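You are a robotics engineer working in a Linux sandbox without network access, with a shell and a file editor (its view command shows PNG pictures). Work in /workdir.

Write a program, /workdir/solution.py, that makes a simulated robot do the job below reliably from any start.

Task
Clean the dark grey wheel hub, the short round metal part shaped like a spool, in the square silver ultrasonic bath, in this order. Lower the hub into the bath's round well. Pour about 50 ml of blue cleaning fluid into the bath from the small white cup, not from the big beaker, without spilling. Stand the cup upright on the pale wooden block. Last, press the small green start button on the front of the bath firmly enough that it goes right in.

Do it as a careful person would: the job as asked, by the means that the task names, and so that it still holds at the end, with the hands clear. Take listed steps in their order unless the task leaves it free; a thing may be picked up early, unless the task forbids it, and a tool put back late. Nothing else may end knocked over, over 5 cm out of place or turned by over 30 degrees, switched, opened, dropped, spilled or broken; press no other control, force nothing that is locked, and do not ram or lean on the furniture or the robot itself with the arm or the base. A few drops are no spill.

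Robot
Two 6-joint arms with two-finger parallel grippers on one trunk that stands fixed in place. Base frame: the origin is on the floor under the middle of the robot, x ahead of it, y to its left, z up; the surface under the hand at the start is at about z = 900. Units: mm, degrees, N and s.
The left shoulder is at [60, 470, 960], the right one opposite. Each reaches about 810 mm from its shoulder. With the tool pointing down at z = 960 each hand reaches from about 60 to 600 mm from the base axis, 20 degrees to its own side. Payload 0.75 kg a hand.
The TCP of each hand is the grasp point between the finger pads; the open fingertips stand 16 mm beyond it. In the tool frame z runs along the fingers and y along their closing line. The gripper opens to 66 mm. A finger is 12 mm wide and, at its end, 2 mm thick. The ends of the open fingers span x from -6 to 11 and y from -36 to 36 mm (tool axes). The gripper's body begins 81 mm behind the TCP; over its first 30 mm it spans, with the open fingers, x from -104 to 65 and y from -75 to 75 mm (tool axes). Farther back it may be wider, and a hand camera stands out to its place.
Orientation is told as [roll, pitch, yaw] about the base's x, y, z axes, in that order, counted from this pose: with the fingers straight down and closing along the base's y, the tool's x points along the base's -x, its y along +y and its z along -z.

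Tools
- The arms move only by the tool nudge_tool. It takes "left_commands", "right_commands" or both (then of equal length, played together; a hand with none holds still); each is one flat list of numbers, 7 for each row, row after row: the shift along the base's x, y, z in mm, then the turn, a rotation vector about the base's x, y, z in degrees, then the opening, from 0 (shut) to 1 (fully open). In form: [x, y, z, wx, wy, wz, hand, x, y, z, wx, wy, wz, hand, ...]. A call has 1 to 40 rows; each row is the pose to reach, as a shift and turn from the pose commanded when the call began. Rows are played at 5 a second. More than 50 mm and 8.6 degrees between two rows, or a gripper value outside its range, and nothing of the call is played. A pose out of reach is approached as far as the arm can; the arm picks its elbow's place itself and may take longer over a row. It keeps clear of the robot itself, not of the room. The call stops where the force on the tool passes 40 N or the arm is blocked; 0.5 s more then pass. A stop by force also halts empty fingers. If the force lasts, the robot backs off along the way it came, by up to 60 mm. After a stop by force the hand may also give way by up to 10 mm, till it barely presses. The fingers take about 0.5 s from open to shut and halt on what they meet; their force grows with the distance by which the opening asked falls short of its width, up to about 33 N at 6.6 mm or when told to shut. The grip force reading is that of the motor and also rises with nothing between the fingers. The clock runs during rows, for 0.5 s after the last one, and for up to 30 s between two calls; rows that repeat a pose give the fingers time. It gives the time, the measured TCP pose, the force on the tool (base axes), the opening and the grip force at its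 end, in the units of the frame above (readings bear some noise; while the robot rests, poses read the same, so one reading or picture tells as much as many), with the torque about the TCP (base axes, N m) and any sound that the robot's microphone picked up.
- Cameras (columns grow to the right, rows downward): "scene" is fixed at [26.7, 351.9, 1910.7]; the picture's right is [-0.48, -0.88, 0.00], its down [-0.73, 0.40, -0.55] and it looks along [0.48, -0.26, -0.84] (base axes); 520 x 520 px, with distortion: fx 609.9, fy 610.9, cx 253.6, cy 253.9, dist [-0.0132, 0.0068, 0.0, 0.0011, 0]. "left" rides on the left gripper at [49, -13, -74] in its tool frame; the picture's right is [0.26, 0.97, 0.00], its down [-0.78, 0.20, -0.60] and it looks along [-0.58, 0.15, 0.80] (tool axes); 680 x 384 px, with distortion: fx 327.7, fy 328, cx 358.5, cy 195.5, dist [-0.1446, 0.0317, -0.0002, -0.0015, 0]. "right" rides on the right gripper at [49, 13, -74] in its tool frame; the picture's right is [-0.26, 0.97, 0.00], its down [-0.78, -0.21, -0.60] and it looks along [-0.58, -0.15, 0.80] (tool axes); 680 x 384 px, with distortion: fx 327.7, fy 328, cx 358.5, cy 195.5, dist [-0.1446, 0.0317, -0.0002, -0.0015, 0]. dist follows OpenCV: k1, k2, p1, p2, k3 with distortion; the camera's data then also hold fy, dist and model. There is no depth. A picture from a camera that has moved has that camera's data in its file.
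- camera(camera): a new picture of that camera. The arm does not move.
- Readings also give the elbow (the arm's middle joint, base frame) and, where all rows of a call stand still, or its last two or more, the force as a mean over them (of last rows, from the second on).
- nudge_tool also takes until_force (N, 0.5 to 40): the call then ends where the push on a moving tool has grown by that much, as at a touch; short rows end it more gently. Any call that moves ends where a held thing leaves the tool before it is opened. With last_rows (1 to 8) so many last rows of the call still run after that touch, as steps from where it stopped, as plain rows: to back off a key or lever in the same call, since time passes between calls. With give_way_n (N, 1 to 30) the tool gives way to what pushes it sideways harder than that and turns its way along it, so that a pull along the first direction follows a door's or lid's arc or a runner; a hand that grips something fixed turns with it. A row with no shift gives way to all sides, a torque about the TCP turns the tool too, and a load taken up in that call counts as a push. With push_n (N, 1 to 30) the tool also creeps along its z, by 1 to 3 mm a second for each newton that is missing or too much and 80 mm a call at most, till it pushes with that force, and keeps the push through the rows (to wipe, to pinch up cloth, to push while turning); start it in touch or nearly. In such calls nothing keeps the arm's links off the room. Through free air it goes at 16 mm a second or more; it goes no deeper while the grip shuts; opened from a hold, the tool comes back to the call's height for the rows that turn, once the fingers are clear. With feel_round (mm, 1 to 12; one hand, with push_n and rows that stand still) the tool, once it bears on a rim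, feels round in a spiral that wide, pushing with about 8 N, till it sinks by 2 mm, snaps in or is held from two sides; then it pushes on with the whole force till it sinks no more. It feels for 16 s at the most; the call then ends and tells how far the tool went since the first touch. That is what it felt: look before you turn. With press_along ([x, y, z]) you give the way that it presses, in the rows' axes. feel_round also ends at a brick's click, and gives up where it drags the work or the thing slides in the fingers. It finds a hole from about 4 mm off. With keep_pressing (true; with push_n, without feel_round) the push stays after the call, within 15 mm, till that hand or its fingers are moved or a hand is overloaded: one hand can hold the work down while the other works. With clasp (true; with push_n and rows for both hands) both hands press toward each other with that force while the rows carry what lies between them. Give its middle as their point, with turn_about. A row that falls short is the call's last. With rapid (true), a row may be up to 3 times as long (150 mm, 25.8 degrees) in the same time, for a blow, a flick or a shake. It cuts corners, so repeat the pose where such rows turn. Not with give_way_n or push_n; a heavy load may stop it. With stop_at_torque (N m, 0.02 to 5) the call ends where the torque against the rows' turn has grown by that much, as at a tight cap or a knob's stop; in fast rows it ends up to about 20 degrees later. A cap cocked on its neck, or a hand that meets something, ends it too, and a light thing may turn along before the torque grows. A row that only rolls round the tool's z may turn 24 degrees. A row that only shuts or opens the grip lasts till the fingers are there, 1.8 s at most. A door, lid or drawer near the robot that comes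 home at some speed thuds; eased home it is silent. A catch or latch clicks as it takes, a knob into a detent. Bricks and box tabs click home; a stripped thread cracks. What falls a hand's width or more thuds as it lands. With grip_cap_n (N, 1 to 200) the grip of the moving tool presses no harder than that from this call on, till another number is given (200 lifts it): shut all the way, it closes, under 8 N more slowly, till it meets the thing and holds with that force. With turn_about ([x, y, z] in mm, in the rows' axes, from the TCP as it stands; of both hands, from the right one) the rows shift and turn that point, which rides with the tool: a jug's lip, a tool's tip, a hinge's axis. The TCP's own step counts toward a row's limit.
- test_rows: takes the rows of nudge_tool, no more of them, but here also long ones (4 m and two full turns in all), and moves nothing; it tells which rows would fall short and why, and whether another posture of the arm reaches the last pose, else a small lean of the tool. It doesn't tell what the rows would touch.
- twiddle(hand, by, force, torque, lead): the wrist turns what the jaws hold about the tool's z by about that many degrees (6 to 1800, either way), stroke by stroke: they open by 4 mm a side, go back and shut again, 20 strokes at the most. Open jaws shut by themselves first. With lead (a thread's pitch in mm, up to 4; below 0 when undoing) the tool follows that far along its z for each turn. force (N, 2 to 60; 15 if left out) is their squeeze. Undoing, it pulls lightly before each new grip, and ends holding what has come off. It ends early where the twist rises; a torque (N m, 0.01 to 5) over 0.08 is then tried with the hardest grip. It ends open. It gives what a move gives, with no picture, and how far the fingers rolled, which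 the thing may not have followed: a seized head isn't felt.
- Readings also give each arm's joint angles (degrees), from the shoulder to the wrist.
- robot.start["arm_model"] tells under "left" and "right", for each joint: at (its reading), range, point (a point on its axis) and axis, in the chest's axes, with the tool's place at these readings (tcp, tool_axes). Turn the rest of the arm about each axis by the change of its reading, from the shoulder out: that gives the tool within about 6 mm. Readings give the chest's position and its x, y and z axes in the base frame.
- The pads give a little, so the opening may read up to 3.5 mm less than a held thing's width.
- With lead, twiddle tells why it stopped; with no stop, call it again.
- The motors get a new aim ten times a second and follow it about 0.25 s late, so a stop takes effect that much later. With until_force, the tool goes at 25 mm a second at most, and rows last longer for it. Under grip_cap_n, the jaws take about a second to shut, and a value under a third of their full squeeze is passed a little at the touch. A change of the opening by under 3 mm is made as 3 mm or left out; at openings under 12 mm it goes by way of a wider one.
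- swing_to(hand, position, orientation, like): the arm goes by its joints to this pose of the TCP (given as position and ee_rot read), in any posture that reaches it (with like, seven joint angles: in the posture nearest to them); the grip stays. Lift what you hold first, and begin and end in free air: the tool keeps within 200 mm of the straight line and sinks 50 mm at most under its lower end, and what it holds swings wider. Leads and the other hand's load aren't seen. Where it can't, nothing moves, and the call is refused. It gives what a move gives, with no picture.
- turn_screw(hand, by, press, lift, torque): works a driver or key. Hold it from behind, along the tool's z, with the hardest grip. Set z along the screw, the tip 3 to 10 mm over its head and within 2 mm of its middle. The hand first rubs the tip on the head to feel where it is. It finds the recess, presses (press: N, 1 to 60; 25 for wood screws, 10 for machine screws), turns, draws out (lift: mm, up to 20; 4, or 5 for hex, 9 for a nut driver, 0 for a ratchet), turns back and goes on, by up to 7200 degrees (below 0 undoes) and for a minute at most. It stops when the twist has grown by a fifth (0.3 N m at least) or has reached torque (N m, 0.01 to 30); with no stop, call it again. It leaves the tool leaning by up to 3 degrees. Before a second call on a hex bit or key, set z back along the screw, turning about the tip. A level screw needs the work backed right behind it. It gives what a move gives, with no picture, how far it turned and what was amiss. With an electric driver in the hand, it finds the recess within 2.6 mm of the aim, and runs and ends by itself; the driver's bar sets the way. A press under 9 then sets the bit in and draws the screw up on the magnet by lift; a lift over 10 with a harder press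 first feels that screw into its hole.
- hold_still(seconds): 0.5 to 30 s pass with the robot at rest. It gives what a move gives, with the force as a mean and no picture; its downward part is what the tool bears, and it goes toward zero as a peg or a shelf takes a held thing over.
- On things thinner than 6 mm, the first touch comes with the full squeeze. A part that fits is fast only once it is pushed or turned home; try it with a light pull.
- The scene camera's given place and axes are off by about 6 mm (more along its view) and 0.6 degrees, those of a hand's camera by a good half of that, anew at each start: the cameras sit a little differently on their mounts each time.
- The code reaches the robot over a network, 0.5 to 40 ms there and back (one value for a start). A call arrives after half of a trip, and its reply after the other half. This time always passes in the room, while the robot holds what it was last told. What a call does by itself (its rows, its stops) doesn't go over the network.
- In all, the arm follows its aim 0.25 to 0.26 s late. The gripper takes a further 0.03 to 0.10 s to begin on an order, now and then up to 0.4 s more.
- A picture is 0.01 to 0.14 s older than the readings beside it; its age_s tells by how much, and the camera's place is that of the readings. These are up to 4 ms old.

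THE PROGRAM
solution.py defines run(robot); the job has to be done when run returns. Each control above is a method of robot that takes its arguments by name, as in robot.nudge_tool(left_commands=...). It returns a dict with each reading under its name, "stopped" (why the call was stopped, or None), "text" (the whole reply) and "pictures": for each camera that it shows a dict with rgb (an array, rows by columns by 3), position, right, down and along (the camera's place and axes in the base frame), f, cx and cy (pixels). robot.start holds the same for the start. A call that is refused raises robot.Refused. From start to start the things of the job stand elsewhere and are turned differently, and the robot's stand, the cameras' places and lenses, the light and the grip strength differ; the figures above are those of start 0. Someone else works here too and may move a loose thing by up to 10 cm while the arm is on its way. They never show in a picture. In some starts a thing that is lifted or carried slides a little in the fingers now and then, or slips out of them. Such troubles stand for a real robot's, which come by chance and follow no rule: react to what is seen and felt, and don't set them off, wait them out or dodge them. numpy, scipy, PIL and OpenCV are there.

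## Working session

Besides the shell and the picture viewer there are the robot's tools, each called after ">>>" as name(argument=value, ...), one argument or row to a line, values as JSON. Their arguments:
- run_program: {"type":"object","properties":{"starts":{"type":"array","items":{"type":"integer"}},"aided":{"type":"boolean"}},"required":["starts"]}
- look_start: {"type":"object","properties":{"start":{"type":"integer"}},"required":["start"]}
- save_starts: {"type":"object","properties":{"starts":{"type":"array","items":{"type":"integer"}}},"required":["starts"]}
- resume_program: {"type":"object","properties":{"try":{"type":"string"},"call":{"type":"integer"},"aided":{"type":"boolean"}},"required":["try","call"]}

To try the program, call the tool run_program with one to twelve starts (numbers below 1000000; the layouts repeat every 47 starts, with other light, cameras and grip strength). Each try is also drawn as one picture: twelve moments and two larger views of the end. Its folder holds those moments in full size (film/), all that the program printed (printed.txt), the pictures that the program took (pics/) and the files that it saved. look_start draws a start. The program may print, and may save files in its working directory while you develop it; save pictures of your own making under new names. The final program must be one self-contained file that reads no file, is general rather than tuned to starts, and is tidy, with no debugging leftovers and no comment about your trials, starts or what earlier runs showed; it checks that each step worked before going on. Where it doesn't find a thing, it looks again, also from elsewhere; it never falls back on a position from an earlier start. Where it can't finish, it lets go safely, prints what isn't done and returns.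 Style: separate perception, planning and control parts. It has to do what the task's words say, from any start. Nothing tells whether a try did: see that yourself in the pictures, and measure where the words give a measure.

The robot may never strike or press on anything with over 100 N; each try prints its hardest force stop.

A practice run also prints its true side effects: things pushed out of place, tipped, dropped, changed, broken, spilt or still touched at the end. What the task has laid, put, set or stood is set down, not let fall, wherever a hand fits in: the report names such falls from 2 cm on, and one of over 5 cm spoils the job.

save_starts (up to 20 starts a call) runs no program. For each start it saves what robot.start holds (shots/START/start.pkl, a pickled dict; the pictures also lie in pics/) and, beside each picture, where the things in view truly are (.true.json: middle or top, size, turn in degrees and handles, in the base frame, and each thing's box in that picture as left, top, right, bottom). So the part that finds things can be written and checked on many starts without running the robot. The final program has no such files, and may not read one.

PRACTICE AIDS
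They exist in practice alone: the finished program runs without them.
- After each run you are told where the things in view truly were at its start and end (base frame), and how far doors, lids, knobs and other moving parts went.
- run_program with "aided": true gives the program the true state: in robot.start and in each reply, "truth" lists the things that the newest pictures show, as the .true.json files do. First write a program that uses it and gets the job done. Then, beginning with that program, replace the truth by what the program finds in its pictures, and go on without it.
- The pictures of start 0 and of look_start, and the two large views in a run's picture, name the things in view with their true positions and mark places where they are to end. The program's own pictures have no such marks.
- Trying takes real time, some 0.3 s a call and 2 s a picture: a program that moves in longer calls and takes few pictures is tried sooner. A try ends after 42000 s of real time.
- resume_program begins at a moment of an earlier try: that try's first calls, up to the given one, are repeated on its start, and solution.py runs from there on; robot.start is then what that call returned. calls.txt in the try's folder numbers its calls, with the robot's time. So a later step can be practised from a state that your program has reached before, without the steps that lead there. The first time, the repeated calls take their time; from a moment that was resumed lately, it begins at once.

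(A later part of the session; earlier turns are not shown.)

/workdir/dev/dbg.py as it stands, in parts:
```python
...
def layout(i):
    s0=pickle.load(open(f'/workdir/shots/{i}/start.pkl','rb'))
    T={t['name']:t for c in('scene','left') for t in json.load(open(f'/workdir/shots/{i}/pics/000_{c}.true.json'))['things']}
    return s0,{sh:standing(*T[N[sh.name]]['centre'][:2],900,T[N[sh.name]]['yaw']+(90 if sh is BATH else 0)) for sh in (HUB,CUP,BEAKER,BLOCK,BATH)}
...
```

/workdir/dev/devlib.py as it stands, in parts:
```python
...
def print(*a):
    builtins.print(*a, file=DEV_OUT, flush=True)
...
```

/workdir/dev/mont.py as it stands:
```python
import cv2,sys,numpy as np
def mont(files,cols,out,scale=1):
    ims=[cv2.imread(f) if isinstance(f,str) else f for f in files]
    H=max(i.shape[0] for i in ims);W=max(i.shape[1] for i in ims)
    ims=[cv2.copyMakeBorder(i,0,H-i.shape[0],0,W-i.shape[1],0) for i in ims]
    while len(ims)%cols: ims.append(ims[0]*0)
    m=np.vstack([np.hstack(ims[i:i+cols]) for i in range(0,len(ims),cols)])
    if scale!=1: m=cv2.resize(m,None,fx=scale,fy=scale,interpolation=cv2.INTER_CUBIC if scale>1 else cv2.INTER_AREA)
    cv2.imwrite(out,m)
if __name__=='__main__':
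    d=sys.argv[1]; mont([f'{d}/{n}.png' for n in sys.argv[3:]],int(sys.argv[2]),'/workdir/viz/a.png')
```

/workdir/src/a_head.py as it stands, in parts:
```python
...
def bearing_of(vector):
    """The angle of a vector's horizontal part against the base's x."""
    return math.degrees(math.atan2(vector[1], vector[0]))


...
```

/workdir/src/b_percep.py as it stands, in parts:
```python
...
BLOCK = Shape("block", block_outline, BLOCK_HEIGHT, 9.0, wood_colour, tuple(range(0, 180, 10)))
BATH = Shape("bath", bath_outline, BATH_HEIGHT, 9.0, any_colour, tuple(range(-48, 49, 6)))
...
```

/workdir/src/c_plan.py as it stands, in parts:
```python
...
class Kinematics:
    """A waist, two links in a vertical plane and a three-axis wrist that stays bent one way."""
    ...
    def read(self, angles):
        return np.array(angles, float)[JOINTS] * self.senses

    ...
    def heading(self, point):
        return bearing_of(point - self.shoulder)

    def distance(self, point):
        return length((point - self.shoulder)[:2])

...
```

```bash
cd /workdir && cat src/e_job.py
```

```text
# ----------------------------------------------------------------------------
# Control: looking
# ----------------------------------------------------------------------------

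LOOSE_AREA, BATH_AREA = ((170.0, -330.0), (660.0, 620.0)), ((450.0, -150.0), (830.0, 550.0))
WATCH_SPREAD = (50, 50, 3, 1, 1, 20)


def area_of(shape):
    return BATH_AREA if shape is BATH else LOOSE_AREA


class HandCamera:
    def __init__(self, robot, arm, things):
        self.robot, self.arm, self.things = robot, arm, things
        view = View(robot.start["pictures"][arm.side])
        self.mount = true_mount(view, arm.tool, arm.width) or arm.tool.inverse() @ view.pose

    def view(self):
        reply, tool = self.robot.camera(camera=self.arm.side), self.arm.tool
        view = View(reply["pictures"][self.arm.side])
        view.pose = tool @ self.mount
        hide_fingers(view, tool, self.arm.width)
        dev_pic(self.arm, self.arm.side, reply, view, "")  # DEV
        return view


class Eyes(HandCamera):
    """The working hand's camera; each look at a standing thing also corrects the arm's readings."""

    def __init__(self, robot, arm, things):
        super().__init__(robot, arm, things)
        self.offsets = {}

    def look(self, shape, view=None, around=130.0, height=BENCH_Z):
        """Finds a standing thing near where it was last seen; tells whether it is there."""
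        view, believed = view or self.view(), self.things[shape].upright(shape.pivot)
        sighting = locate(view, shape, believed.shifted(UP * (height - believed.at[2])), around, HAND_SPREAD)
        dev_fit(shape, sighting)  # DEV
        if sighting.support < SEEN or sighting.in_view < 0.25:
            return False
        if shape is CUP: print("  fluid", measure_fluid(view, sighting.pose))  # DEV
        calibration, seen = self.arm.calibration, self.arm.tool.inverse() @ sighting.pose
        noise = np.hypot([0.6, 0.6, 1.0 + length(seen.at) / 60], sighting.doubt[[4, 3, 2]])
        calibration.learn(self.arm.q, seen, height, noise)
        pose = self.arm.tool @ seen
        self.things[shape] = pose.upright(shape.pivot) if pose.lean > 2.0 else pose
        self.offsets[shape] = calibration.offsets
        print("     offsets", calibration.offsets.round(1), "now", pose.at.round(1), round(pose.lean, 1), "doubt", sighting.doubt.round(1))  # DEV
        return True

    def recall(self, shape):
        """Goes back to the corrections that held where this thing was last looked at."""
        self.arm.calibration.offsets = self.offsets[shape]

    def held(self, shape, grip, view):
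        """The tool in the frame of the thing that it holds; the former grip if the picture is unclear."""
        sighting = locate_held(view, shape, self.arm.tool, grip)
        dev_fit(shape, sighting, "held")  # DEV
        return sighting.pose.inverse() @ self.arm.tool if sighting.support > SEEN else grip


class Watch(HandCamera):
    """The idle hand's camera, which stands still and tells whether things have been moved."""

    def __init__(self, robot, arm, things):
        super().__init__(robot, arm, things)
        self.noted = {}

    def park(self):
        """Turns the camera to the bath and the block, and the bench round them."""
        kinematics, offsets = self.arm.kinematics, np.arange(-90, 91, 30)
        groups = [self.things[shape].place(lattice(offsets, offsets, heights))
                  for shape, heights in ((BATH, (40, 140)), (BLOCK, (20, 100))) if shape in self.things]
        self.arm.swing(kinematics.inverse(plan_watch(kinematics, self.view(), self.mount, groups)))
        self.noted = {}

    def note(self, shape):
        """Keeps where this camera is as judged by a thing that the working hand has just looked at."""
        view, believed = self.view(), self.things[shape].upright(shape.pivot)
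        yaws = [bearing_of(believed.axes[:, 0]) + turned for turned in (-5, 0, 5)]
        sighting = locate(view, shape, believed, 70.0, (50, 50, 20, 3, 3, 6), yaws)
        dev_fit(shape, sighting, "note")  # DEV
        self.noted.pop(shape, None)
        if sighting.support > SEEN:
            self.noted[shape] = believed @ sighting.pose.inverse() @ view.pose, sighting.support

    def view_by(self, shape, hidden):
        view = self.view()
        view.pose = self.noted[shape][0]
        for points in hidden:
            view.hide(points)
        dev_pose(view)  # DEV
        return view

    def moved(self, shape, hidden):
        """Tells whether a noted thing now stands elsewhere, and takes up its new place."""
        if shape not in self.noted:
            return False
        view, believed, support = self.view_by(shape, hidden), self.things[shape].upright(shape.pivot), self.noted[shape][1]
        sighting = refine(view, shape, believed, WATCH_SPREAD, 4)
        dev_fit(shape, sighting, "check")  # DEV
        if sighting.support < 0.85 * support:
            found = search(view, shape, believed.at[:2] - 120, believed.at[:2] + 120, [BENCH_Z], WATCH_SPREAD)
            dev_fit(shape, found, "search")  # DEV
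            if found.support > max(sighting.support + 0.1, SEEN) and found.in_view > 0.3:
                sighting = found
        if sighting.support < SEEN or length((sighting.pose.at - believed.at)[:2]) < 6:
            return False
        self.things[shape] = standing(*sighting.pose.at[:2], believed.at[2], bearing_of(sighting.pose.axes[:, 0]))
        return True

    def sees_cup_on_block(self):
        if BLOCK not in self.noted:
            return False
        sighting = refine(self.view_by(BLOCK, []), CUP, self.things[CUP].upright(), (15, 15, 3, 2, 2, 1), 8)
        dev_fit(CUP, sighting, "stands")  # DEV
        return sighting.support > SEEN and on_block(self.things[BLOCK], sighting.pose)


def on_block(block, cup):
    x, y, z = block.upright(BLOCK.pivot).local(cup.at)
    return cup.lean < 8 and abs(z - BLOCK_HEIGHT) < 12 and np.all(np.abs([x, y]) < BLOCK_HALF - 12)


# ----------------------------------------------------------------------------
# Control: the steps of the job
# ----------------------------------------------------------------------------

DOSE, DOSE_SHORTFALL = 50.0, 12.0
POUR_LAG = 5.5  # ml that a brisk pour leaves in the cup beyond what it keeps at rest
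POUR_RATE, POUR_MARGIN = 35.0, 16.0
BRISK = 3.0
HUB_FORCE, CUP_FORCE = 200.0, 200.0
FIRM_PINCH, LEAST_PINCH = 7.8, 6.0  # mm of the bearing between the fingers
DOWNWARD_VIEWS, ROLLED_VIEWS = (5, 15, -5, 25, 35), (45, 55, 65, 75, 35)


def required(plan, what):
    if plan is None:
        raise Setback("there is no way to " + what)
    return plan


class Job:
    def __init__(self, robot):
        self.robot, self.things = robot, {}
        self.arm = Arm(robot, "left")
        self.kinematics = self.arm.kinematics
        self.eyes, self.watch = Eyes(robot, self.arm, self.things), Watch(robot, Arm(robot, "right"), self.things)
        self.side = 1  # to which side of the arm's plane the hand swings when it holds the cup
        self.held = self.grip = self.taken_from = None
        self.full = self.volume = self.ending = None

    # Finding things

    def survey(self, shapes):
        """Finds things roughly with the scene camera, with the arm out of its sight lines."""
        aside = self.kinematics.swung(self.arm.home, 45.0)
        if self.things:
            self.arm.travel(aside, HUB_TRAVEL_Z)
        else:
            self.arm.swing(self.kinematics.inverse(aside))
        reply = self.robot.camera(camera="scene")
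        view = View(reply["pictures"]["scene"])
        dev_pic(self.arm, "scene", reply, view, "")  # DEV
        for shape in shapes:
            sighting = search(view, shape, *area_of(shape), [BENCH_Z], SCENE_SPREAD)
            dev_fit(shape, sighting)  # DEV
            self.things.pop(shape, None)
            if sighting.support > SEEN - 0.05:
                self.things[shape] = sighting.pose

    def sweep(self, shape):
        """Seeks a thing all over the bench with the hand's camera."""
        (low, high), sightings = np.array(area_of(shape)), []
        for share in (0.75, 0.5, 0.25):
            point = np.array([(low[0] + high[0]) / 2, low[1] + share * (high[1] - low[1]), BENCH_Z])
            pose = plan_view(self.kinematics, self.eyes.mount, self.things, point, 380, DOWNWARD_VIEWS)
            if pose:
                self.arm.travel(pose, HUB_TRAVEL_Z)
                sightings.append(search(self.eyes.view(), shape, np.maximum(point[:2] - 260, low),
                                        np.minimum(point[:2] + 260, high), BENCH_Z + np.array([0, -18, 18]), HAND_SPREAD))
                dev_fit(shape, sightings[-1], "sweep")  # DEV
        if sightings and best_seen(sightings).support > SEEN:
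            self.things[shape] = best_seen(sightings).pose

    def visit(self, shape, distance, side=0, height=BENCH_Z):
        """Looks at a thing from close by; tells whether it is there."""
        point, mount = self.things[shape].place(shape.pivot * 0.7), self.eyes.mount
        pose = (side and plan_view(self.kinematics, mount, self.things, point, distance, ROLLED_VIEWS, side)
                or plan_view(self.kinematics, mount, self.things, point, distance, DOWNWARD_VIEWS))
        if pose:
            self.arm.travel(pose, TRAVEL_Z)
        return bool(pose) and self.eyes.look(shape, height=height)

    def find(self, shape, distance, side=0):
        """Visits a thing; if it is not where it was, seeks it from above and then all over the bench."""
        for seek in (None, lambda: self.survey([shape]), lambda: self.sweep(shape)):
            if seek:
                seek()
            if shape in self.things and self.visit(shape, distance, side):
                return
        raise Setback("the %s is nowhere to be seen" % shape.name)

    def confirm(self, shape):
        """Looks at the thing that the hand is closing in on; it must not have gone from its place."""
        former = self.things[shape]
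        if not self.eyes.look(shape, around=20.0) or length((self.things[shape].at - former.at)[:2]) > 12:
            raise Setback("the %s is no longer where it was" % shape.name)

    def in_the_way(self):
        """What the working hand and its load hide from the watching camera."""
        tool = self.arm.tool
        return [hand_points(tool, self.arm.width), (tool @ self.grip.inverse()).place(CUP_BODY if self.held is CUP else HUB_BODY)]

    # Taking and letting go

    def take(self, shape, force, width):
        """Shuts the fingers on a thing and lifts it."""
        arm = self.arm
        arm.grip(force)
        print("width", arm.width, arm.reply["left_grasp_force"])  # DEV
        if abs(arm.width - width) > 5:
            raise Setback("the fingers have missed the " + shape.name)
        self.held, self.taken_from = shape, (self.things[shape].at, bearing_of(arm.tool.axes[:, 2]))
        self.grip = self.things.pop(shape).inverse() @ arm.tool
        arm.move(arm.tool.shifted(30 * UP), pace=0.6)
        self.check_grip()

    def check_grip(self):
        if self.arm.width < 20:
            raise Setback("the %s has slipped out" % self.held.name)
        view = self.eyes.view()
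        self.grip = self.eyes.held(self.held, self.grip, view)
        print("     grip", self.grip.at.round(1), "tilt %.1f" % (180 - self.grip.lean), "width", self.arm.width, "t", self.arm.reply["t"], "pinch", pinched_height(self.grip))  # DEV
        return view

    def release(self, opening):
        """The motion that lets go of the thing where it stands."""
        self.things[self.held], self.held = self.arm.tool @ self.grip.inverse(), None
        return Motion(self.arm).relax().fingers(opening, 1)

    def let_go(self):
        """Sets down what the hand still holds where it was taken from, and draws the hand back."""
        arm = self.arm
        if self.held and arm.width > 20:
            self.eyes.recall(self.held)
            spot, heading = self.taken_from
            for _ in range(2):
                arm.travel(turned_to(self.grip, heading).shifted(spot + 25 * UP), HUB_TRAVEL_Z, within=3.0)
                self.check_grip()
            arm.lower(turned_to(self.grip, heading).shifted(spot))
            arm.perform(self.release(FULL_OPENING), free=False)
        self.held = None
        motion = Motion(arm).fingers(FULL_OPENING, 1)
        arm.perform(motion.through(withdrawn(self.kinematics, arm.tool)) if arm.tool.at[2] < TRAVEL_Z else motion)

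    # The steps

    def look_round(self):
        self.survey([BATH, HUB, CUP, BLOCK, BEAKER])
        self.find(BATH, 400)
        self.watch.park()

    def take_hub(self, tilt):
        arm, things = self.arm, self.things
        self.find(HUB, 220)
        grip = hub_grip(required(plan_hub_grip(self.kinematics, things, tilt), "reach the hub"), tilt)
        arm.move(backed(on(things[HUB], grip), 45, 15), within=3.0)
        self.confirm(HUB)
        arm.opening = HUB_OPENING
        arm.move(backed(on(things[HUB], grip), 0, 15), within=1.5)
        self.confirm(HUB)
        for _ in range(5):
            arm.move(backed(on(things[HUB], grip), 0, 7), within=1.3)
            arm.move(backed(on(things[HUB], grip), 0, -2.5), free=False)
            self.confirm(HUB)
            print("  off", (about_z(-bearing_of(grip.axes[:, 2])) @ (arm.tool.at - on(things[HUB], grip).at)).round(1), "pinch", pinched_height(things[HUB].inverse() @ arm.tool))  # DEV
            if pinched_height(things[HUB].inverse() @ arm.tool) > FIRM_PINCH:
                break
        self.take(HUB, HUB_FORCE, 2 * BEARING_RADIUS - 1)
        if pinched_height(self.grip) < LEAST_PINCH:
            raise Setback("the hub sits badly in the fingers")

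    def way_into_well(self, grip):
        return required(plan_well(self.kinematics, self.things[BATH], grip, self.side)[1], "reach into the well")

    def lower_hub(self):
        arm, things = self.arm, self.things
        if self.taken_from and self.sees_hub_in_well():
            return
        if CUP in things:
            self.side = (plan_cup_grip(self.kinematics, things) or (0, 1))[1]
        tilt = required(plan_hub_tilt(self.kinematics, things[BATH], self.side), "reach into the well")
        over = self.way_into_well(hub_grip(0, tilt))[0]
        arm.travel(over.shifted(25 * UP - 110 * self.kinematics.outward(over.at)), HUB_TRAVEL_Z)
        if not self.eyes.look(BATH):
            self.find(BATH, 400)
        self.watch.note(BATH)
        self.take_hub(tilt)
        self.eyes.recall(BATH)
        for _ in range(3):
            arm.travel(self.way_into_well(self.grip)[0], HUB_TRAVEL_Z, pace=1.6)
            self.check_grip()
            if not self.watch.moved(BATH, self.in_the_way()):
                break
        way = self.way_into_well(self.grip)
        arm.move(*way[:-1], pace=0.8, slack=20.0)
        if not arm.lower(way[-1]):
            arm.move(*way[-2::-1], pace=0.8, slack=20.0)
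            raise Setback("the well's floor does not bear the hub")
        self.check_grip()
        arm.perform(self.release(HUB_OPENING + 4), free=False)
        arm.move(*way[-2::-1], pace=0.8, slack=20.0)
        arm.opening = FULL_OPENING
        if not self.sees_hub_in_well():
            raise Setback("the hub is not to be seen in the well")

    def sees_hub_in_well(self):
        floor = self.things[BATH].upright().shifted(WELL_FLOOR_Z * UP)
        if HUB not in self.things or length(self.things[HUB].at - floor.at) > WELL_FLOOR_RADIUS:
            self.things[HUB] = floor
        if any(self.visit(HUB, distance, side, floor.at[2]) for distance, side in ((240, self.side), (260, 0))):
            return length(self.things[HUB].at - floor.at) < WELL_FLOOR_RADIUS
        del self.things[HUB]
        return False

    def take_cup(self):
        arm, things = self.arm, self.things
        self.find(BLOCK, 220, self.side)
        self.watch.note(BLOCK)
        self.find(BATH, 260, self.side)
        self.watch.note(BATH)
        self.find(CUP, 200, self.side)
        heading, self.side = required(plan_cup_grip(self.kinematics, things, (self.side, -self.side)), "reach the cup")
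        grip = cup_grip(heading)
        required(plan_ending(self.kinematics, things, grip, self.side), "reach the block and the button")
        arm.travel(backed(on(things[CUP], grip), 20, 70), TRAVEL_Z, within=3.0)
        self.confirm(CUP)
        for back, up, within in ((50, 20, 2.0), (30, 0, 1.2), (0, 0, 1.2)):
            arm.move(backed(on(things[CUP], grip), back, up), within=within, pace=0.5)
            self.confirm(CUP)
            print("  off", (backed(on(things[CUP], grip), back, up).local(arm.tool.at)).round(1))  # DEV
        self.take(CUP, CUP_FORCE, 2 * CUP_FOOT_RADIUS + 2)

    def gauge(self):
        """Measures the fluid in the held cup."""
        view = self.check_grip()
        self.volume = required(measure_fluid(view, self.arm.tool @ self.grip.inverse()), "see the fluid")
        print("  fluid", round(self.volume, 1), "cup lean", round((self.arm.tool @ self.grip.inverse()).lean, 1), dev_true("cup", "tilt"))  # DEV

    def aim_pour(self, dose):
        """Brings the cup over the well and tips it till the fluid nears its lip; gives the pour."""
        arm, kinematics = self.arm, self.kinematics
        self.eyes.recall(BATH)
        for _ in range(3):
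            first, last = tilt_keeping(self.volume), tilt_keeping(self.volume - dose - POUR_LAG)
            tilts = [first - POUR_MARGIN, first - 3, (first + last) / 2, last + 1]
            pour = required(plan_pour(kinematics, self.things, self.grip, self.side, tilts), "pour into the well")
            arm.travel(before_pour(kinematics, pour), TRAVEL_Z, pace=0.9)
            self.gauge()
            slid = length(self.grip.at - pour.grip.at) + abs(self.grip.lean - pour.grip.lean)
            if not self.watch.moved(BATH, self.in_the_way()) and slid < 5:
                break
        self.plan_ending()
        arm.move(replace(pour, grip=self.grip).tool(tilt_keeping(self.volume) - POUR_MARGIN), within=3.0, pace=0.5, slack=35.0)
        self.check_grip()
        print("  cup lean", round((self.arm.tool @ self.grip.inverse()).lean, 1), dev_true("cup", "tilt"))  # DEV
        return Pour(arm.tool, self.grip, self.side)

    def plan_ending(self):
        """Plans beforehand what follows the pour, so that the filled bath is started without delay."""
        self.watch.moved(BLOCK, self.in_the_way())
        self.ending = required(plan_ending(self.kinematics, self.things, self.grip, self.side), "reach the block and the button")

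    def stand_poses(self):
        return stand_poses(self.kinematics, self.grip, self.ending.spot, self.ending.heading)

    def pour(self):
        arm, kinematics = self.arm, self.kinematics
        self.take_cup()
        self.gauge()
        dev_checkpoint(self, "pour")  # DEV
        for _ in range(3):
            pour = self.aim_pour(DOSE - (self.full - self.volume if self.full else 0.0))
            self.full = self.full or self.volume
            last = tilt_keeping(self.full - DOSE - POUR_LAG)
            over = required(self.stand_poses(), "reach the block")[0]
            say("POUR t", arm.reply["t"], "V %.1f last %.1f" % (self.volume, last))  # DEV
            last = dev_last(tilt_keeping(self.volume) - POUR_MARGIN, last)  # DEV
            way = route(kinematics, arm.tool, over, TRAVEL_Z)
            motion = Motion(arm).relax().roll(pour.tool(last), POUR_RATE).hold(3).through(way[0], pace=BRISK, slack=TRAVEL_SLACK)
            self.eyes.recall(BLOCK)
            arm.move(*way[1:], pace=BRISK, slack=TRAVEL_SLACK, after=motion)
            self.gauge()
            say("LEFT %.1f poured %.1f" % (self.volume, self.full - self.volume), "t", arm.reply["t"])  # DEV
            if DEV_DRY: return  # DEV
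            if self.full - self.volume > DOSE - DOSE_SHORTFALL or self.volume < 5:
                return
        raise Setback("too little has been poured")

    def stand_cup(self):
        arm, kinematics = self.arm, self.kinematics
        poses = self.held and self.stand_poses()
        if not self.held:
            self.take_cup()
        for _ in range(3):
            if not self.watch.moved(BLOCK, self.in_the_way()) and poses:
                break
            self.plan_ending()
            self.eyes.recall(BLOCK)
            poses = self.stand_poses()
            arm.travel(poses[0], TRAVEL_Z)
            self.check_grip()
        if not arm.lower(poses[1], pace=1.0):
            raise Setback("the block does not bear the cup")
        arm.move(withdrawn(kinematics, arm.tool), pace=1.5, slack=30.0, after=self.release(FULL_OPENING))
        self.eyes.recall(BATH)
        arm.travel(before_button(self.things[BATH].upright(), self.ending.press), TRAVEL_Z - 30, pace=BRISK)
        if not self.watch.sees_cup_on_block() and not (self.visit(CUP, 220, 0, BENCH_Z + BLOCK_HEIGHT)
                                                       and on_block(self.things[BLOCK], self.things[CUP])):
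            raise Setback("the cup is not seen standing on the block")

    def press_button(self):
        arm, things, axes = self.arm, self.things, self.ending.press
        for _ in range(3):
            ready = before_button(things[BATH].upright(), axes)
            if length(arm.tool.at - ready.at) > 25:
                arm.travel(ready, TRAVEL_Z)
            if not self.eyes.look(BATH, around=20.0):
                self.find(BATH, 400)
                axes = required(plan_press(self.kinematics, things)[1], "reach the button")
            elif length(arm.tool.at - before_button(things[BATH], axes).at) < 30:
                break
        else:
            raise Setback("the button is not to be seen")
        bath, arm.sounds = things[BATH], []
        motion = Motion(arm).fingers(0.0).through(press_pose(bath, axes, -14.0), pace=1.0)
        for depth in (7.0, 11.0, 15.0, 19.0):
            arm.perform(motion.through(press_pose(bath, axes, depth), pace=0.6), free=False, grip_cap_n=200.0)
            say("PRESS", depth, bath.local(arm.tool.at).round(1) - bath.local(press_pose(bath, axes).at).round(1), arm.sounds, arm.reply["left_force"], "t", arm.reply["t"])  # DEV
            motion = Motion(arm)
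            if any("click" in sound for sound in arm.sounds):
                break
        arm.perform(motion.through(press_pose(bath, axes, depth + 2.5)).through(before_button(bath, axes), pace=1.5))
        if not any("click" in sound for sound in arm.sounds):
            raise Setback("the button has not clicked")

    def attempt(self, step, tries):
        """Tries a step till it works; after a setback the hand lets go and draws back."""
        for _ in range(tries):
            try:
                step()
                return True
            except Setback as setback:
                print("Setback:", setback)
                say("SETBACK", self.arm.reply["t"], setback)  # DEV
                try:
                    self.let_go()
                except Setback as second:
                    print("Setback:", second)
                    say("SETBACK2", self.arm.reply["t"], second)  # DEV
        return False


def run(robot):
    job = Job(robot)
    steps = [("find the bath", job.look_round, 2), ("lower the hub into the well", job.lower_hub, 5),
             ("pour the fluid", job.pour, 4), ("stand the cup on the block", job.stand_cup, 2),
             ("press the start button", job.press_button, 3)]
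    for done, (_, step, tries) in enumerate(steps):
        if not job.attempt(step, tries):
            print("Not done:", "; ".join(name for name, _, _ in steps[done:]))
            say("NOT DONE", steps[done][0])  # DEV
            return
    print("The hub is in the bath, the fluid poured, the cup on the block and the bath started.")
    say("DONE t", job.arm.reply["t"])  # DEV
```

```bash
cd /workdir && ls; ls dev; cat dev/build.py; cat dev/dbg.py; ls runs 2>/dev/null | tail -5; nproc
```

```text
dev
old
pics
runs
shots
solution.py
src
start0
tab.py
viz
base.py
build.py
cal_bath.py
dbg.py
devlib.py
dry.py
e1.py
e2.py
e3.py
fine.py
fl.py
fl2.py
force.py
fric.py
held.py
kchk.py
kin.py
leads.py
m1.py
m2.py
m3.py
m4.py
m5.py
mk.sh
mont.py
mv.py
mvs.py
rows.py
scn.py
show.py
slides.py
t2.py
t3.py
t_plan.py
t_press.py
t_scene.py
vis.py
x_calm.py
x_hub.py
x_ik.py
x_pour.py
x_press.py
x_stop.py
x_watch.py
zoom.py
import sys,glob,base64,pickle
# usage: build.py [final] [extra.py ...] [ckpt.pkl]
args=sys.argv[1:]; final='final' in args
parts=[open(f).read() for f in sorted(glob.glob('/workdir/src/*.py'))]
if final:
    text='\n\n'.join(parts); text=''.join(l for l in text.splitlines(True) if '# DEV' not in l)
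else:
    text='\n\n'.join(parts+[open('/workdir/dev/devlib.py').read()]+[open(a).read() for a in args if a.endswith('.py')])
    ck=[a for a in args if a.endswith('.pkl')]
    if ck:
        b=open(ck[0],'rb').read(); print('call',pickle.loads(b)['calls'])
        text+='\ndef run(robot):\n    resumed(dev_restore(robot,%r))\n'%base64.b64encode(b).decode()
    text+='''
_run = run
def run(robot):
    try: _run(Counted(robot))
    finally: dev_dump()
'''
open('/workdir/solution.py','w').write(text)
compile(text,'solution.py','exec')
import sys,json,pickle,time,glob
sys.path.insert(0,'/workdir/dev')
from mont import mont
exec(''.join(open(f).read() for f in sorted(glob.glob('/workdir/src/*.py'))))
np.set_printoptions(linewidth=200,suppress=True)
N={'hub':'wheel hub with a proud bearing','cup':'degreaser cup','beaker':'beaker of cleaning fluid','block':'pine offcut','bath':'ultrasonic bath'}
SH={s.name:s for s in (HUB,CUP,BEAKER,BLOCK,BATH)}
def draw(v,outline_of,pose,size=380,crop=True,gamma=1,im=None):
    o=outline_of(pose.local(v.pose.at)); px,n=trace(v,pose,o); off,st=nearest_edges(v,px,n,o[:,6].astype(int),2); ok=(abs(off)<1)&(st>FAINT_EDGE); sh=v.shows(px)
    if im is None: im=(255*(v.rgb[...,::-1]/255)**gamma).astype('uint8')
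    if crop and sh.any():
        c=(px[sh].max(0)+px[sh].min(0))/2; h=(px[sh].max(0)-px[sh].min(0)).max()*.65; s=size/2/h; M=np.array([[s,0,size/2-s*c[0]],[0,s,size/2-s*c[1]]])
        im=cv2.warpAffine(im,M,(size,size),flags=cv2.INTER_CUBIC); px=px@M[:,:2].T+M[:,2]
    im=im.copy()
    for p,k,s in zip(px,ok,sh): cv2.circle(im,(int(p[0]*16),int(p[1]*16)),20,(255,128,0) if not s else (0,255,0) if k else (0,0,255),-1,cv2.LINE_AA,4)
    return im
def layout(i):
    s0=pickle.load(open(f'/workdir/shots/{i}/start.pkl','rb'))
    T={t['name']:t for c in('scene','left') for t in json.load(open(f'/workdir/shots/{i}/pics/000_{c}.true.json'))['things']}
    return s0,{sh:standing(*T[N[sh.name]]['centre'][:2],900,T[N[sh.name]]['yaw']+(90 if sh is BATH else 0)) for sh in (HUB,CUP,BEAKER,BLOCK,BATH)}
def rundir(run): return run if '/' in str(run) else sorted(glob.glob('/workdir/runs/%03d_start%s'%(int(str(run).split('.')[0]),str(run).split('.')[1] if '.' in str(run) else '*')))[0]
def load(run): return pickle.load(open(rundir(run)+'/log.pkl','rb'))
def pics(run): return [e for e in load(run) if e['kind']=='pic']
def view_of(e):
    p=dict(e['pic']); p['rgb']=cv2.imdecode(p['rgb'],1); v=View(p); v.pose=Pose(*e['pose'])
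    if e['camera']!='scene': hide_fingers(v,Pose(*e['tool']),e['width'])
    return v
def sheet(ims,cols,out='/workdir/viz/a.png',scale=1):
    h=max(i.shape[0] for i in ims); w=max(i.shape[1] for i in ims); rows=-(-len(ims)//cols); S=np.zeros((rows*h,cols*w,3),np.uint8)
    for k,i in enumerate(ims): S[k//cols*h:k//cols*h+i.shape[0],k%cols*w:k%cols*w+i.shape[1]]=i
    cv2.imwrite(out,cv2.resize(S,None,fx=scale,fy=scale,interpolation=cv2.INTER_AREA) if scale!=1 else S)
021_start13
021_start4
021_start6
021_start8
021_start9
2
```

```bash
cd /workdir && cat dev/devlib.py; cat dev/dry.py; cat runs/021_start6/out.txt | tail -70
```

```text
import pickle
np.set_printoptions(linewidth=220, suppress=True)
DEVLOG = []
NAMES={'hub':'wheel hub with a proud bearing','cup':'degreaser cup','beaker':'beaker of cleaning fluid','block':'pine offcut','bath':'ultrasonic bath'}
def dev_move(arm, part):
    r = arm.reply
    DEVLOG.append(dict(kind='move', side=arm.side, cmd=np.array(part), q=arm.q, sag=arm.sag.copy(), friction=arm.friction.copy(), offsets=arm.calibration.offsets.copy(), opening=arm.opening,
                       reply={k: v for k, v in r.items() if k not in ('pictures', 'text', 'truth', 'arm_model')}))
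    odd = {k: v for k, v in r.items() if 'reach' in k or 'sound' in k or (k == 'stopped' and v)}
    if odd: print('  !!', r['t'], odd)
def dev_err(arm, goal, n):
    t = arm.tool
    DEVLOG.append(dict(kind='err', n=n, dp=t.at - goal.at, dr=turn_vector(t.axes @ goal.axes.T), at=goal.at))
    if DEV_VERBOSE: print('   mv%d' % n, goal.at.round(0), 'err', (t.at - goal.at).round(1), turn_vector(t.axes @ goal.axes.T).round(1), 'lead', (arm.command - arm.q).round(1), 'F', arm.reply.get(arm.side + '_mean force'), 'w', arm.width)
def dev_pic(arm, camera, reply, view, tag):
    pic = dict(reply['pictures'][camera]); pic['rgb'] = cv2.imencode('.png', np.asarray(pic['rgb'], np.uint8))[1]
    DEVLOG.append(dict(kind='pic', camera=camera, pic=pic, q=arm.q, offsets=arm.calibration.offsets.copy(), width=arm.width, t=arm.reply['t'], tag=tag,
                       pose=(view.pose.at, view.pose.axes), tool=(arm.tool.at, arm.tool.axes), truth=reply.get('truth'), fits=[]))
def dev_fit(shape, sighting, note=''):
    pics = [e for e in DEVLOG if e['kind'] == 'pic']; e = pics[-1]
    e['fits'].append((shape.name, sighting.pose.at, sighting.pose.axes, sighting.support, sighting.in_view, note))
    T = {t['name']: t for t in e['truth'] or []}; t = T.get(NAMES[shape.name]); err = ''
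    if t: err = 'true %s err %s' % (t['centre'], (sighting.pose.at - [*t['centre'][:2], t['foot_top_z'][0]]).round(0))
    print(' p%d %s %s %s at %s lean %.1f sup %.2f view %.2f %s' % (len(pics) - 1, e['camera'], shape.name, note, sighting.pose.at.round(1), sighting.pose.lean, sighting.support, sighting.in_view, err))
def dev_dump():
    pickle.dump(DEVLOG, open('log.pkl', 'wb'))
DEV_VERBOSE = False
class Counted:
    def __init__(s, robot): s._r = robot; s.calls = 0
    def __getattr__(s, name):
        a = getattr(s._r, name)
        if name in ('start', 'Refused'): return a
        def call(*x, **k):
            s.calls += 1
            return a(*x, **k)
        return call
def dev_plain(v):
    if isinstance(v, Pose): return ('__pose', v.at, v.axes)
    return v
def dev_checkpoint(job, name):
    def arm(a): return dict(vars={k: v for k, v in vars(a).items() if k not in ('robot', 'kinematics', 'calibration', 'reply')}, kin=vars(a.kinematics), cal={k: v for k, v in vars(a.calibration).items() if k != 'kinematics'}, reply={k: v for k, v in a.reply.items() if k not in ('pictures', 'truth')})
    def plain(d): return {k: dev_plain(v) for k, v in d.items() if isinstance(v, (Pose, int, float, bool, str, np.ndarray, np.generic, type(None)))}
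    state = dict(arm=arm(job.arm), other=arm(job.other), eyes=plain(vars(job.eyes)), job=plain(vars(job)), things={s.name: dev_plain(p) for s, p in job.things.items()}, calls=job.arm.robot.calls)
    pickle.dump(state, open('ckpt_%s.pkl' % name, 'wb')); print('CHECKPOINT', name, 'call', job.arm.robot.calls, 't', job.arm.reply['t'])
def dev_restore(robot, blob):
    import base64
    st = pickle.loads(base64.b64decode(blob))
    def un(v): return Pose(v[1], v[2]) if isinstance(v, tuple) and v and v[0] == '__pose' else v
    def make(cls, d):
        o = cls.__new__(cls); vars(o).update({k: un(v) for k, v in d.items()}); return o
    def arm(d):
        k = make(Kinematics, d['kin']); return make(Arm, dict(d['vars'], robot=robot, kinematics=k, calibration=make(Calibration, dict(d['cal'], kinematics=k)), reply=d['reply']))
    a = arm(st['arm']); shapes = {s.name: s for s in (HUB, CUP, BEAKER, BLOCK, BATH)}; things = {shapes[n]: un(p) for n, p in st['things'].items()}
    eyes = make(Eyes, dict(st['eyes'], robot=robot, arm=a, things=things)); robot.calls = st['calls']
    return make(Job, dict(st['job'], arm=a, other=arm(st['other']), kinematics=a.kinematics, eyes=eyes, things=things))
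import builtins
DEV_OUT = open('out.txt', 'w')
def say(*a):
    builtins.print(*a); builtins.print(*a, file=DEV_OUT, flush=True)
def print(*a):
    builtins.print(*a, file=DEV_OUT, flush=True)
DEV_DRY = False
def dev_last(start, last): return start + 3 if DEV_DRY else last
def dev_pose(view): [e for e in DEVLOG if e['kind'] == 'pic'][-1]['pose'] = (view.pose.at, view.pose.axes)
def dev_checkpoint(job, name): print('CHECKPOINT', name, 'call', job.robot.calls, 't', job.arm.reply['t'])
def dev_true(name, key):
    e = [e for e in DEVLOG if e['kind'] == 'pic'][-1]
    return 'true', {t['name']: t for t in e['truth'] or []}.get(NAMES[name], {}).get(key)
DEV_DRY = True
  fluid 69.1 cup lean 1.5 ('true', 1)
CHECKPOINT pour call 104 t 142.4
 p41 left cup held at [ 620.1   72.9 1060. ] lean 4.1 sup 0.94 view 0.44 true [626.0, 83.0, 1094.0] err [ -6. -10.   2.]
     grip [-1.5  8.8 27. ] tilt 43.1 width 57.3 t 154.9 pinch 0.0
  fluid 70.4 cup lean 4.1 ('true', 1)
 p42 right bath check at [622.4  41.9 898.8] lean 0.2 sup 0.76 view 0.94 true [627.0, 48.0, 970.0] err [-5. -6. -1.]
 p43 right block check at [ 438.8 -215.5  898.9] lean 0.0 sup 0.92 view 1.00 true [446.0, -209.0, 917.0] err [-7. -6. -1.]
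Setback: there is no way to reach the block and the button
SETBACK 154.9 there is no way to reach the block and the button
 p44 left cup held at [408.7 -17.1 926.6] lean 0.8 sup 0.75 view 0.43 true [418.0, -11.0, 962.0] err [-9. -6.  1.]
     grip [-2.1  8.3 26.3] tilt 43.8 width 57.3 t 165.6 pinch 0.0
 p45 left cup held at [410.4 -15.8 926.6] lean 0.1 sup 0.82 view 0.43 true [420.0, -9.0, 963.0] err [-10.  -7.  -0.]
     grip [-2.1  8.3 26.3] tilt 43.8 width 57.3 t 166.6 pinch 0.0
  lower 10.0 [ 1.  0. -2.] 168.2
 p46 left block  at [ 435.5 -216.   898.8] lean 0.6 sup 0.88 view 1.00 true [446.0, -209.0, 917.0] err [-11.  -7.  -1.]
     offsets [-0.  -0.  -0.1 -1.9  1.3  0.2] now [ 435.7 -215.8  899. ] 0.3 doubt [0.3 0.8 1.  0.5 1.1 0.3]
 p47 right block note at [ 444.3 -215.   896.8] lean 1.1 sup 0.92 view 1.00 true [446.0, -209.0, 917.0] err [-2. -6. -3.]
 p48 left bath  at [621.3  37.8 899.3] lean 0.8 sup 0.73 view 0.81 true [627.0, 48.0, 970.0] err [ -6. -10.  -1.]
     offsets [-0.  -0.1 -0.1 -1.5  1.6  0.2] now [620.5  39.3 898.1] 0.5 doubt [0.3 0.3 0.6 0.3 0.3 0.2]
 p49 right bath note at [622.2  42.9 892.5] lean 1.4 sup 0.76 view 1.00 true [627.0, 48.0, 970.0] err [-5. -5. -8.]
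 p50 left cup  at [411.2 -15.1 899.5] lean 0.5 sup 0.89 view 1.00 true [420.0, -10.0, 935.0] err [-9. -5. -0.]
  fluid 67.90893086436633
     offsets [-0.  -0.1 -0.1 -1.7  1.9  0.2] now [409.5 -15.1 899.6] 0.2 doubt [ 0.2  0.3  0.6  0.4  0.6 20. ]
Setback: there is no way to reach the block and the button
SETBACK 183.0 there is no way to reach the block and the button
 p51 left block  at [ 433.  -214.4  897.7] lean 0.2 sup 0.88 view 1.00 true [446.0, -209.0, 917.0] err [-13.  -5.  -2.]
     offsets [-0.  -0.1 -0.2 -1.8  1.8  0.3] now [ 433.3 -214.9  899.2] 0.1 doubt [0.3 0.7 0.9 0.4 1.  0.3]
 p52 right block note at [ 444.3 -215.3  897.1] lean 1.1 sup 0.92 view 1.00 true [446.0, -209.0, 917.0] err [-2. -6. -3.]
 p53 left bath  at [618.3  38.  900.1] lean 0.4 sup 0.69 view 0.77 true [627.0, 48.0, 970.0] err [ -9. -10.   0.]
     offsets [-0.  -0.1 -0.2 -1.6  2.1  0.2] now [617.1  38.7 899.3] 0.2 doubt [0.3 0.4 0.6 0.3 0.3 0.3]
 p54 right bath note at [622.2  43.1 892.4] lean 1.4 sup 0.76 view 1.00 true [627.0, 48.0, 970.0] err [-5. -5. -8.]
 p55 left cup  at [409.8 -14.4 900.6] lean 0.4 sup 0.94 view 1.00 true [420.0, -10.0, 935.0] err [-10.  -4.   1.]
  fluid 67.79431107158877
     offsets [-0.  -0.1 -0.2 -1.7  2.3  0.3] now [408.2 -14.3 900.1] 0.1 doubt [ 0.2  0.3  0.5  0.4  0.6 20. ]
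 p56 left cup  at [407.1 -15.4 899.8] lean 0.6 sup 0.82 view 1.00 true [420.0, -10.0, 935.0] err [-13.  -5.  -0.]
  fluid 67.23681531927295
     offsets [-0.  -0.2 -0.2 -1.6  2.4  0.3] now [407.2 -14.9 899.8] 0.4 doubt [ 0.3  0.2  0.4  0.4  1.4 20. ]
 p57 left cup  at [408.3 -14.8 900.2] lean 0.2 sup 0.95 view 0.81 true [420.0, -10.0, 935.0] err [-12.  -5.   0.]
  fluid 67.79429658649427
     offsets [-0.  -0.1 -0.2 -1.7  2.4  0.3] now [407.9 -14.8 900.1] 0.1 doubt [ 0.1  0.2  0.3  0.3  0.3 20. ]
  off [ 0.3 -0.2 -1. ]
 p58 left cup  at [407.6 -15.2 900.2] lean 1.6 sup 0.62 view 0.66 true [420.0, -10.0, 935.0] err [-12.  -5.   0.]
  fluid 68.26576020971153
     offsets [ 0.   0.1 -0.3 -2.   1.7  0.3] now [410.3 -16.6 900.6] 1.1 doubt [ 0.2  0.2  0.3  0.3  0.5 19.9]
  off [-1.4 -0.3  0.4]
 p59 left cup  at [409.2 -16.4 900.1] lean 0.3 sup 0.92 view 0.46 true [420.0, -10.0, 935.0] err [-11.  -6.   0.]
  fluid 65.31338577267621
     offsets [ 0.   0.1 -0.3 -2.   1.6  0.3] now [409.7 -16.5 900.1] 0.2 doubt [ 0.2  0.1  0.2  0.6  0.7 20. ]
  off [ 0.6 -0.3  1. ]
width 57.3 32.8
 p60 left cup held at [408.2 -20.2 925.7] lean 1.8 sup 0.80 view 0.44 true [419.0, -12.0, 962.0] err [-11.  -8.  -1.]
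     grip [-1.5  8.1 27.3] tilt 42.1 width 57.3 t 210.5 pinch 0.0
 p61 left cup held at [408.1 -20.4 925.6] lean 2.0 sup 0.80 view 0.44 true [419.0, -12.0, 962.0] err [-11.  -8.  -1.]
     grip [-1.5  8.2 27.4] tilt 42.1 width 57.3 t 210.5 pinch 0.0
  fluid 70.0 cup lean 2.0 ('true', 0)
CHECKPOINT pour call 152 t 210.5
 p62 left cup held at [ 615.    71.7 1063. ] lean 6.1 sup 1.00 view 0.44 true [622.0, 81.0, 1098.0] err [-7. -9.  4.]
     grip [-1.7  8.2 27.4] tilt 41.2 width 57.6 t 222.8 pinch 0.0
  fluid 69.4 cup lean 6.1 ('true', 4)
 p63 right bath check at [616.7  39.2 899.5] lean 0.1 sup 0.78 view 0.94 true [627.0, 48.0, 970.0] err [-10.  -9.  -0.]
 p64 right block check at [ 433.3 -214.8  899.1] lean 0.0 sup 0.92 view 1.00 true [446.0, -209.0, 917.0] err [-13.  -6.  -1.]
Setback: there is no way to reach the block and the button
SETBACK 222.8 there is no way to reach the block and the button
 p65 left cup held at [408.9 -15.3 923.6] lean 1.8 sup 0.78 view 0.44 true [420.0, -9.0, 960.0] err [-11.  -6.   1.]
     grip [-1.4  8.2 27.4] tilt 42.1 width 57.6 t 232.3 pinch 0.0
 p66 left cup held at [408.2 -17.5 925.8] lean 0.7 sup 0.77 view 0.44 true [420.0, -10.0, 963.0] err [-12.  -8.  -0.]
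     grip [-1.3  8.2 27.4] tilt 42.2 width 57.6 t 233.3 pinch 0.0
  lower 10.0 [ 4.1 -3.  -1.4] 234.9
Not done: pour the fluid; stand the cup on the block; press the start button
NOT DONE pour the fluid
```

```bash
cd /workdir && cat dev/t_plan.py; cat > /tmp/t6.py <<'E'
exec(open('/workdir/dev/dbg.py').read())
s0,things=layout(6)
K=Kinematics(s0,'left')
print(K.shoulder,K.upper,K.fore,K.hand, K.limits)
for i in range(40):
    s0,things=layout(i)
    K=Kinematics(s0,'left')
    print(i,{s.name:(int(K.distance(p.at)),int(K.heading(p.at))) for s,p in things.items()}, int(bearing_of(things[BLOCK].axes[:,0])), int(bearing_of(things[BATH].axes[:,0])))
E
python3 /tmp/t6.py
```

```text
exec(open('/workdir/dev/dbg.py').read())
class R:
    def __init__(s,st): s.start=st
for i in map(int,sys.argv[1:]):
    s0,th=layout(i); A=Arm(R(s0),'left'); K=A.kinematics; A.false_forces=[41]*9; t0=time.time(); th[BATH]=th[BATH].shifted(2.5*th[BATH].axes[:,0])
    def at(pose): A.q=A.command=K.inverse(pose)
    side=plan_cup_grip(K,th)[1]
    tilt=plan_hub_tilt(K,th[BATH],side); g=hub_grip(0,tilt); val,way=plan_well(K,th[BATH],g,side); hub=way[-1]@g.inverse()
    at(way[0]); m=Motion(A).through(*way[1:],pace=.8,slack=20)
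    o=f'{i:2d} side {side:2d} tilt {tilt} b{K.bend(way[-1]):.0f} ln{hub.lean:.0f}-{(way[0]@g.inverse()).lean:.0f} room {min(gaps(BATH,th[BATH],hand_points(q,HUB_OPENING)).min() for q in way):.0f} {len(m.rows)}'
    th[HUB]=hub.upright(); del th[CUP]; g=cup_grip(0)
    V=60 if i%2 else 95; first,last=tilt_keeping(V),tilt_keeping(V-55.5)
    p=plan_pour(K,th,g,side,[first-16,first-3,(first+last)/2,last+1]); t1=time.time(); en=plan_ending(K,th,g,side); t2=time.time()
    if p is None or en is None: print(o,'pour',p is not None,'stand',en is not None); continue
    over,down=stand_poses(K,g,en.spot,en.heading); th[CUP]=standing(*en.spot); up=before_pour(K,p)
    at(p.tool(first-16)); m=Motion(A).relax().roll(p.tool(last),35).hold(3); n0=len(m.rows)
    w=route(K,p.tool(first-16),over,1105); m.through(w[0],pace=3,slack=100).through(*w[1:],pace=3,slack=100)
    def chk(m,body=None,skip=()):
        P=[K.forward(r[:6]) for r in m.rows]; c=min(clearance(arm_points(K,q,60),th,skip) for q in P)
        if body is not None: c=min(c,min(clearance((q@g.inverse()).place(body),th,skip) for q in P))
        return '%d c%.0f z%.0f'%(len(P),c,max(q.at[2] for q in P))
    o+=f' | T{180-p.level.lean:.0f} b{K.bend(p.level):.0f} roll {n0} {chk(m,CUP_BODY,[CUP])}'; N1=len(m.rows)
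    at(over); m=Motion(A).through(down.shifted(-5*UP),pace=1,slack=25); o+=f' | {th[BLOCK].local(en.spot)[:2].round(0)} b{K.bend(down):.0f} ln{(down@g.inverse()).lean:.0f}-{(over@g.inverse()).lean:.0f} {len(m.rows)}'; N1+=len(m.rows)
    at(down); m=Motion(A).relax().fingers(66,1).through(withdrawn(K,down),pace=1.5,slack=30); n0=len(m.rows); ready=before_button(th[BATH],en.press)
    m.through(*route(K,m.tool,ready,1075),pace=3,slack=100); N1+=len(m.rows); m.rows=m.rows[n0:]
    o+=f' | {n0}+{chk(m)} h{bearing_of(en.press[:,2])-bearing_of(th[BATH].axes[:,0]):.0f}/{180-ready.lean:.0f} | {N1/5:.1f}s cpu {t2-t1:.1f}'
    print(o,flush=True)
[ 59.9 470.1 960. ] 305.8809899290899 299.97618238786896 199.8111358258093 [[-175.          175.        ]
 [-104.           70.        ]
 [  11.23438018  178.        ]
 [-175.          175.        ]
 [   0.          126.        ]
 [-175.          175.        ]]
0 {'hub': (428, -52), 'cup': (586, -40), 'beaker': (409, -5), 'block': (569, -61), 'bath': (697, -17)} 12 -21
1 {'hub': (334, -49), 'cup': (453, -46), 'beaker': (369, -14), 'block': (719, -54), 'bath': (566, -23)} 79 -1
2 {'hub': (408, -53), 'cup': (645, -47), 'beaker': (384, -21), 'block': (615, -68), 'bath': (672, -24)} -165 -18
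3 {'hub': (487, -59), 'cup': (526, -47), 'beaker': (431, -18), 'block': (658, -62), 'bath': (693, -23)} -96 -5
4 {'hub': (425, -60), 'cup': (629, -50), 'beaker': (384, -21), 'block': (750, -56), 'bath': (641, -29)} 36 0
5 {'hub': (353, -44), 'cup': (538, -48), 'beaker': (369, -14), 'block': (575, -64), 'bath': (618, -25)} -8 0
6 {'hub': (399, -61), 'cup': (597, -53), 'beaker': (405, -27), 'block': (781, -60), 'bath': (706, -36)} -92 -13
7 {'hub': (390, -50), 'cup': (468, -57), 'beaker': (369, -14), 'block': (662, -53), 'bath': (652, -26)} -84 -2
8 {'hub': (356, -50), 'cup': (519, -43), 'beaker': (369, -14), 'block': (547, -65), 'bath': (606, -20)} 102 -18
9 {'hub': (357, -46), 'cup': (525, -40), 'beaker': (369, -14), 'block': (470, -63), 'bath': (655, -25)} -59 2
10 {'hub': (326, -40), 'cup': (511, -44), 'beaker': (360, -6), 'block': (675, -54), 'bath': (597, -21)} -92 0
11 {'hub': (462, -47), 'cup': (571, -40), 'beaker': (417, -12), 'block': (548, -61), 'bath': (693, -22)} 121 -7
12 {'hub': (440, -53), 'cup': (611, -42), 'beaker': (369, -14), 'block': (590, -66), 'bath': (665, -18)} -26 -14
13 {'hub': (467, -57), 'cup': (595, -49), 'beaker': (417, -12), 'block': (754, -54), 'bath': (672, -29)} -77 -18
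14 {'hub': (385, -51), 'cup': (482, -65), 'beaker': (384, -21), 'block': (685, -55), 'bath': (594, -33)} -173 7
15 {'hub': (329, -52), 'cup': (497, -37), 'beaker': (358, 1), 'block': (577, -48), 'bath': (689, -17)} -3 -9
16 {'hub': (270, -41), 'cup': (358, -51), 'beaker': (358, 1), 'block': (558, -52), 'bath': (667, -15)} 160 -9
17 {'hub': (453, -62), 'cup': (643, -47), 'beaker': (405, -27), 'block': (596, -66), 'bath': (707, -28)} 160 3
18 {'hub': (342, -45), 'cup': (479, -44), 'beaker': (360, -6), 'block': (554, -62), 'bath': (596, -15)} 175 -6
19 {'hub': (346, -48), 'cup': (474, -53), 'beaker': (369, -14), 'block': (606, -56), 'bath': (700, -34)} 170 -5
20 {'hub': (384, -55), 'cup': (535, -47), 'beaker': (369, -14), 'block': (721, -56), 'bath': (623, -16)} 64 3
21 {'hub': (389, -46), 'cup': (528, -37), 'beaker': (417, -12), 'block': (625, -60), 'bath': (675, -28)} -171 1
22 {'hub': (430, -62), 'cup': (506, -49), 'beaker': (369, -14), 'block': (579, -67), 'bath': (638, -35)} 150 -20
23 {'hub': (420, -62), 'cup': (549, -53), 'beaker': (405, -27), 'block': (626, -70), 'bath': (668, -33)} 75 0
24 {'hub': (442, -59), 'cup': (536, -40), 'beaker': (369, -14), 'block': (619, -71), 'bath': (679, -25)} 94 6
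25 {'hub': (352, -44), 'cup': (511, -40), 'beaker': (369, -14), 'block': (462, -62), 'bath': (618, -25)} -156 0
26 {'hub': (502, -52), 'cup': (588, -41), 'beaker': (431, -18), 'block': (632, -61), 'bath': (713, -24)} 97 -24
27 {'hub': (434, -55), 'cup': (516, -30), 'beaker': (417, -12), 'block': (588, -62), 'bath': (698, -25)} -58 -2
28 {'hub': (431, -60), 'cup': (468, -37), 'beaker': (369, -14), 'block': (657, -50), 'bath': (676, -27)} -174 -13
29 {'hub': (420, -58), 'cup': (615, -44), 'beaker': (369, -14), 'block': (579, -67), 'bath': (630, -15)} 144 -1
30 {'hub': (412, -46), 'cup': (358, -35), 'beaker': (409, -5), 'block': (602, -51), 'bath': (705, -25)} -80 -12
31 {'hub': (394, -61), 'cup': (446, -39), 'beaker': (369, -14), 'block': (575, -63), 'bath': (598, -30)} 31 6
32 {'hub': (369, -50), 'cup': (513, -48), 'beaker': (369, -14), 'block': (598, -63), 'bath': (678, -30)} -140 -14
33 {'hub': (422, -56), 'cup': (475, -42), 'beaker': (369, -14), 'block': (562, -61), 'bath': (589, -28)} -76 2
34 {'hub': (452, -62), 'cup': (480, -44), 'beaker': (384, -21), 'block': (657, -59), 'bath': (706, -22)} 62 -18
35 {'hub': (358, -58), 'cup': (455, -48), 'beaker': (384, -21), 'block': (715, -55), 'bath': (688, -21)} -42 -24
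36 {'hub': (455, -48), 'cup': (594, -44), 'beaker': (466, -11), 'block': (718, -50), 'bath': (699, -28)} -9 -12
37 {'hub': (433, -60), 'cup': (526, -43), 'beaker': (384, -21), 'block': (559, -65), 'bath': (663, -21)} -9 -7
38 {'hub': (416, -45), 'cup': (606, -40), 'beaker': (410, -5), 'block': (564, -60), 'bath': (644, -19)} -141 0
39 {'hub': (393, -44), 'cup': (462, -57), 'beaker': (417, -12), 'block': (694, -53), 'bath': (654, -18)} -74 2
```

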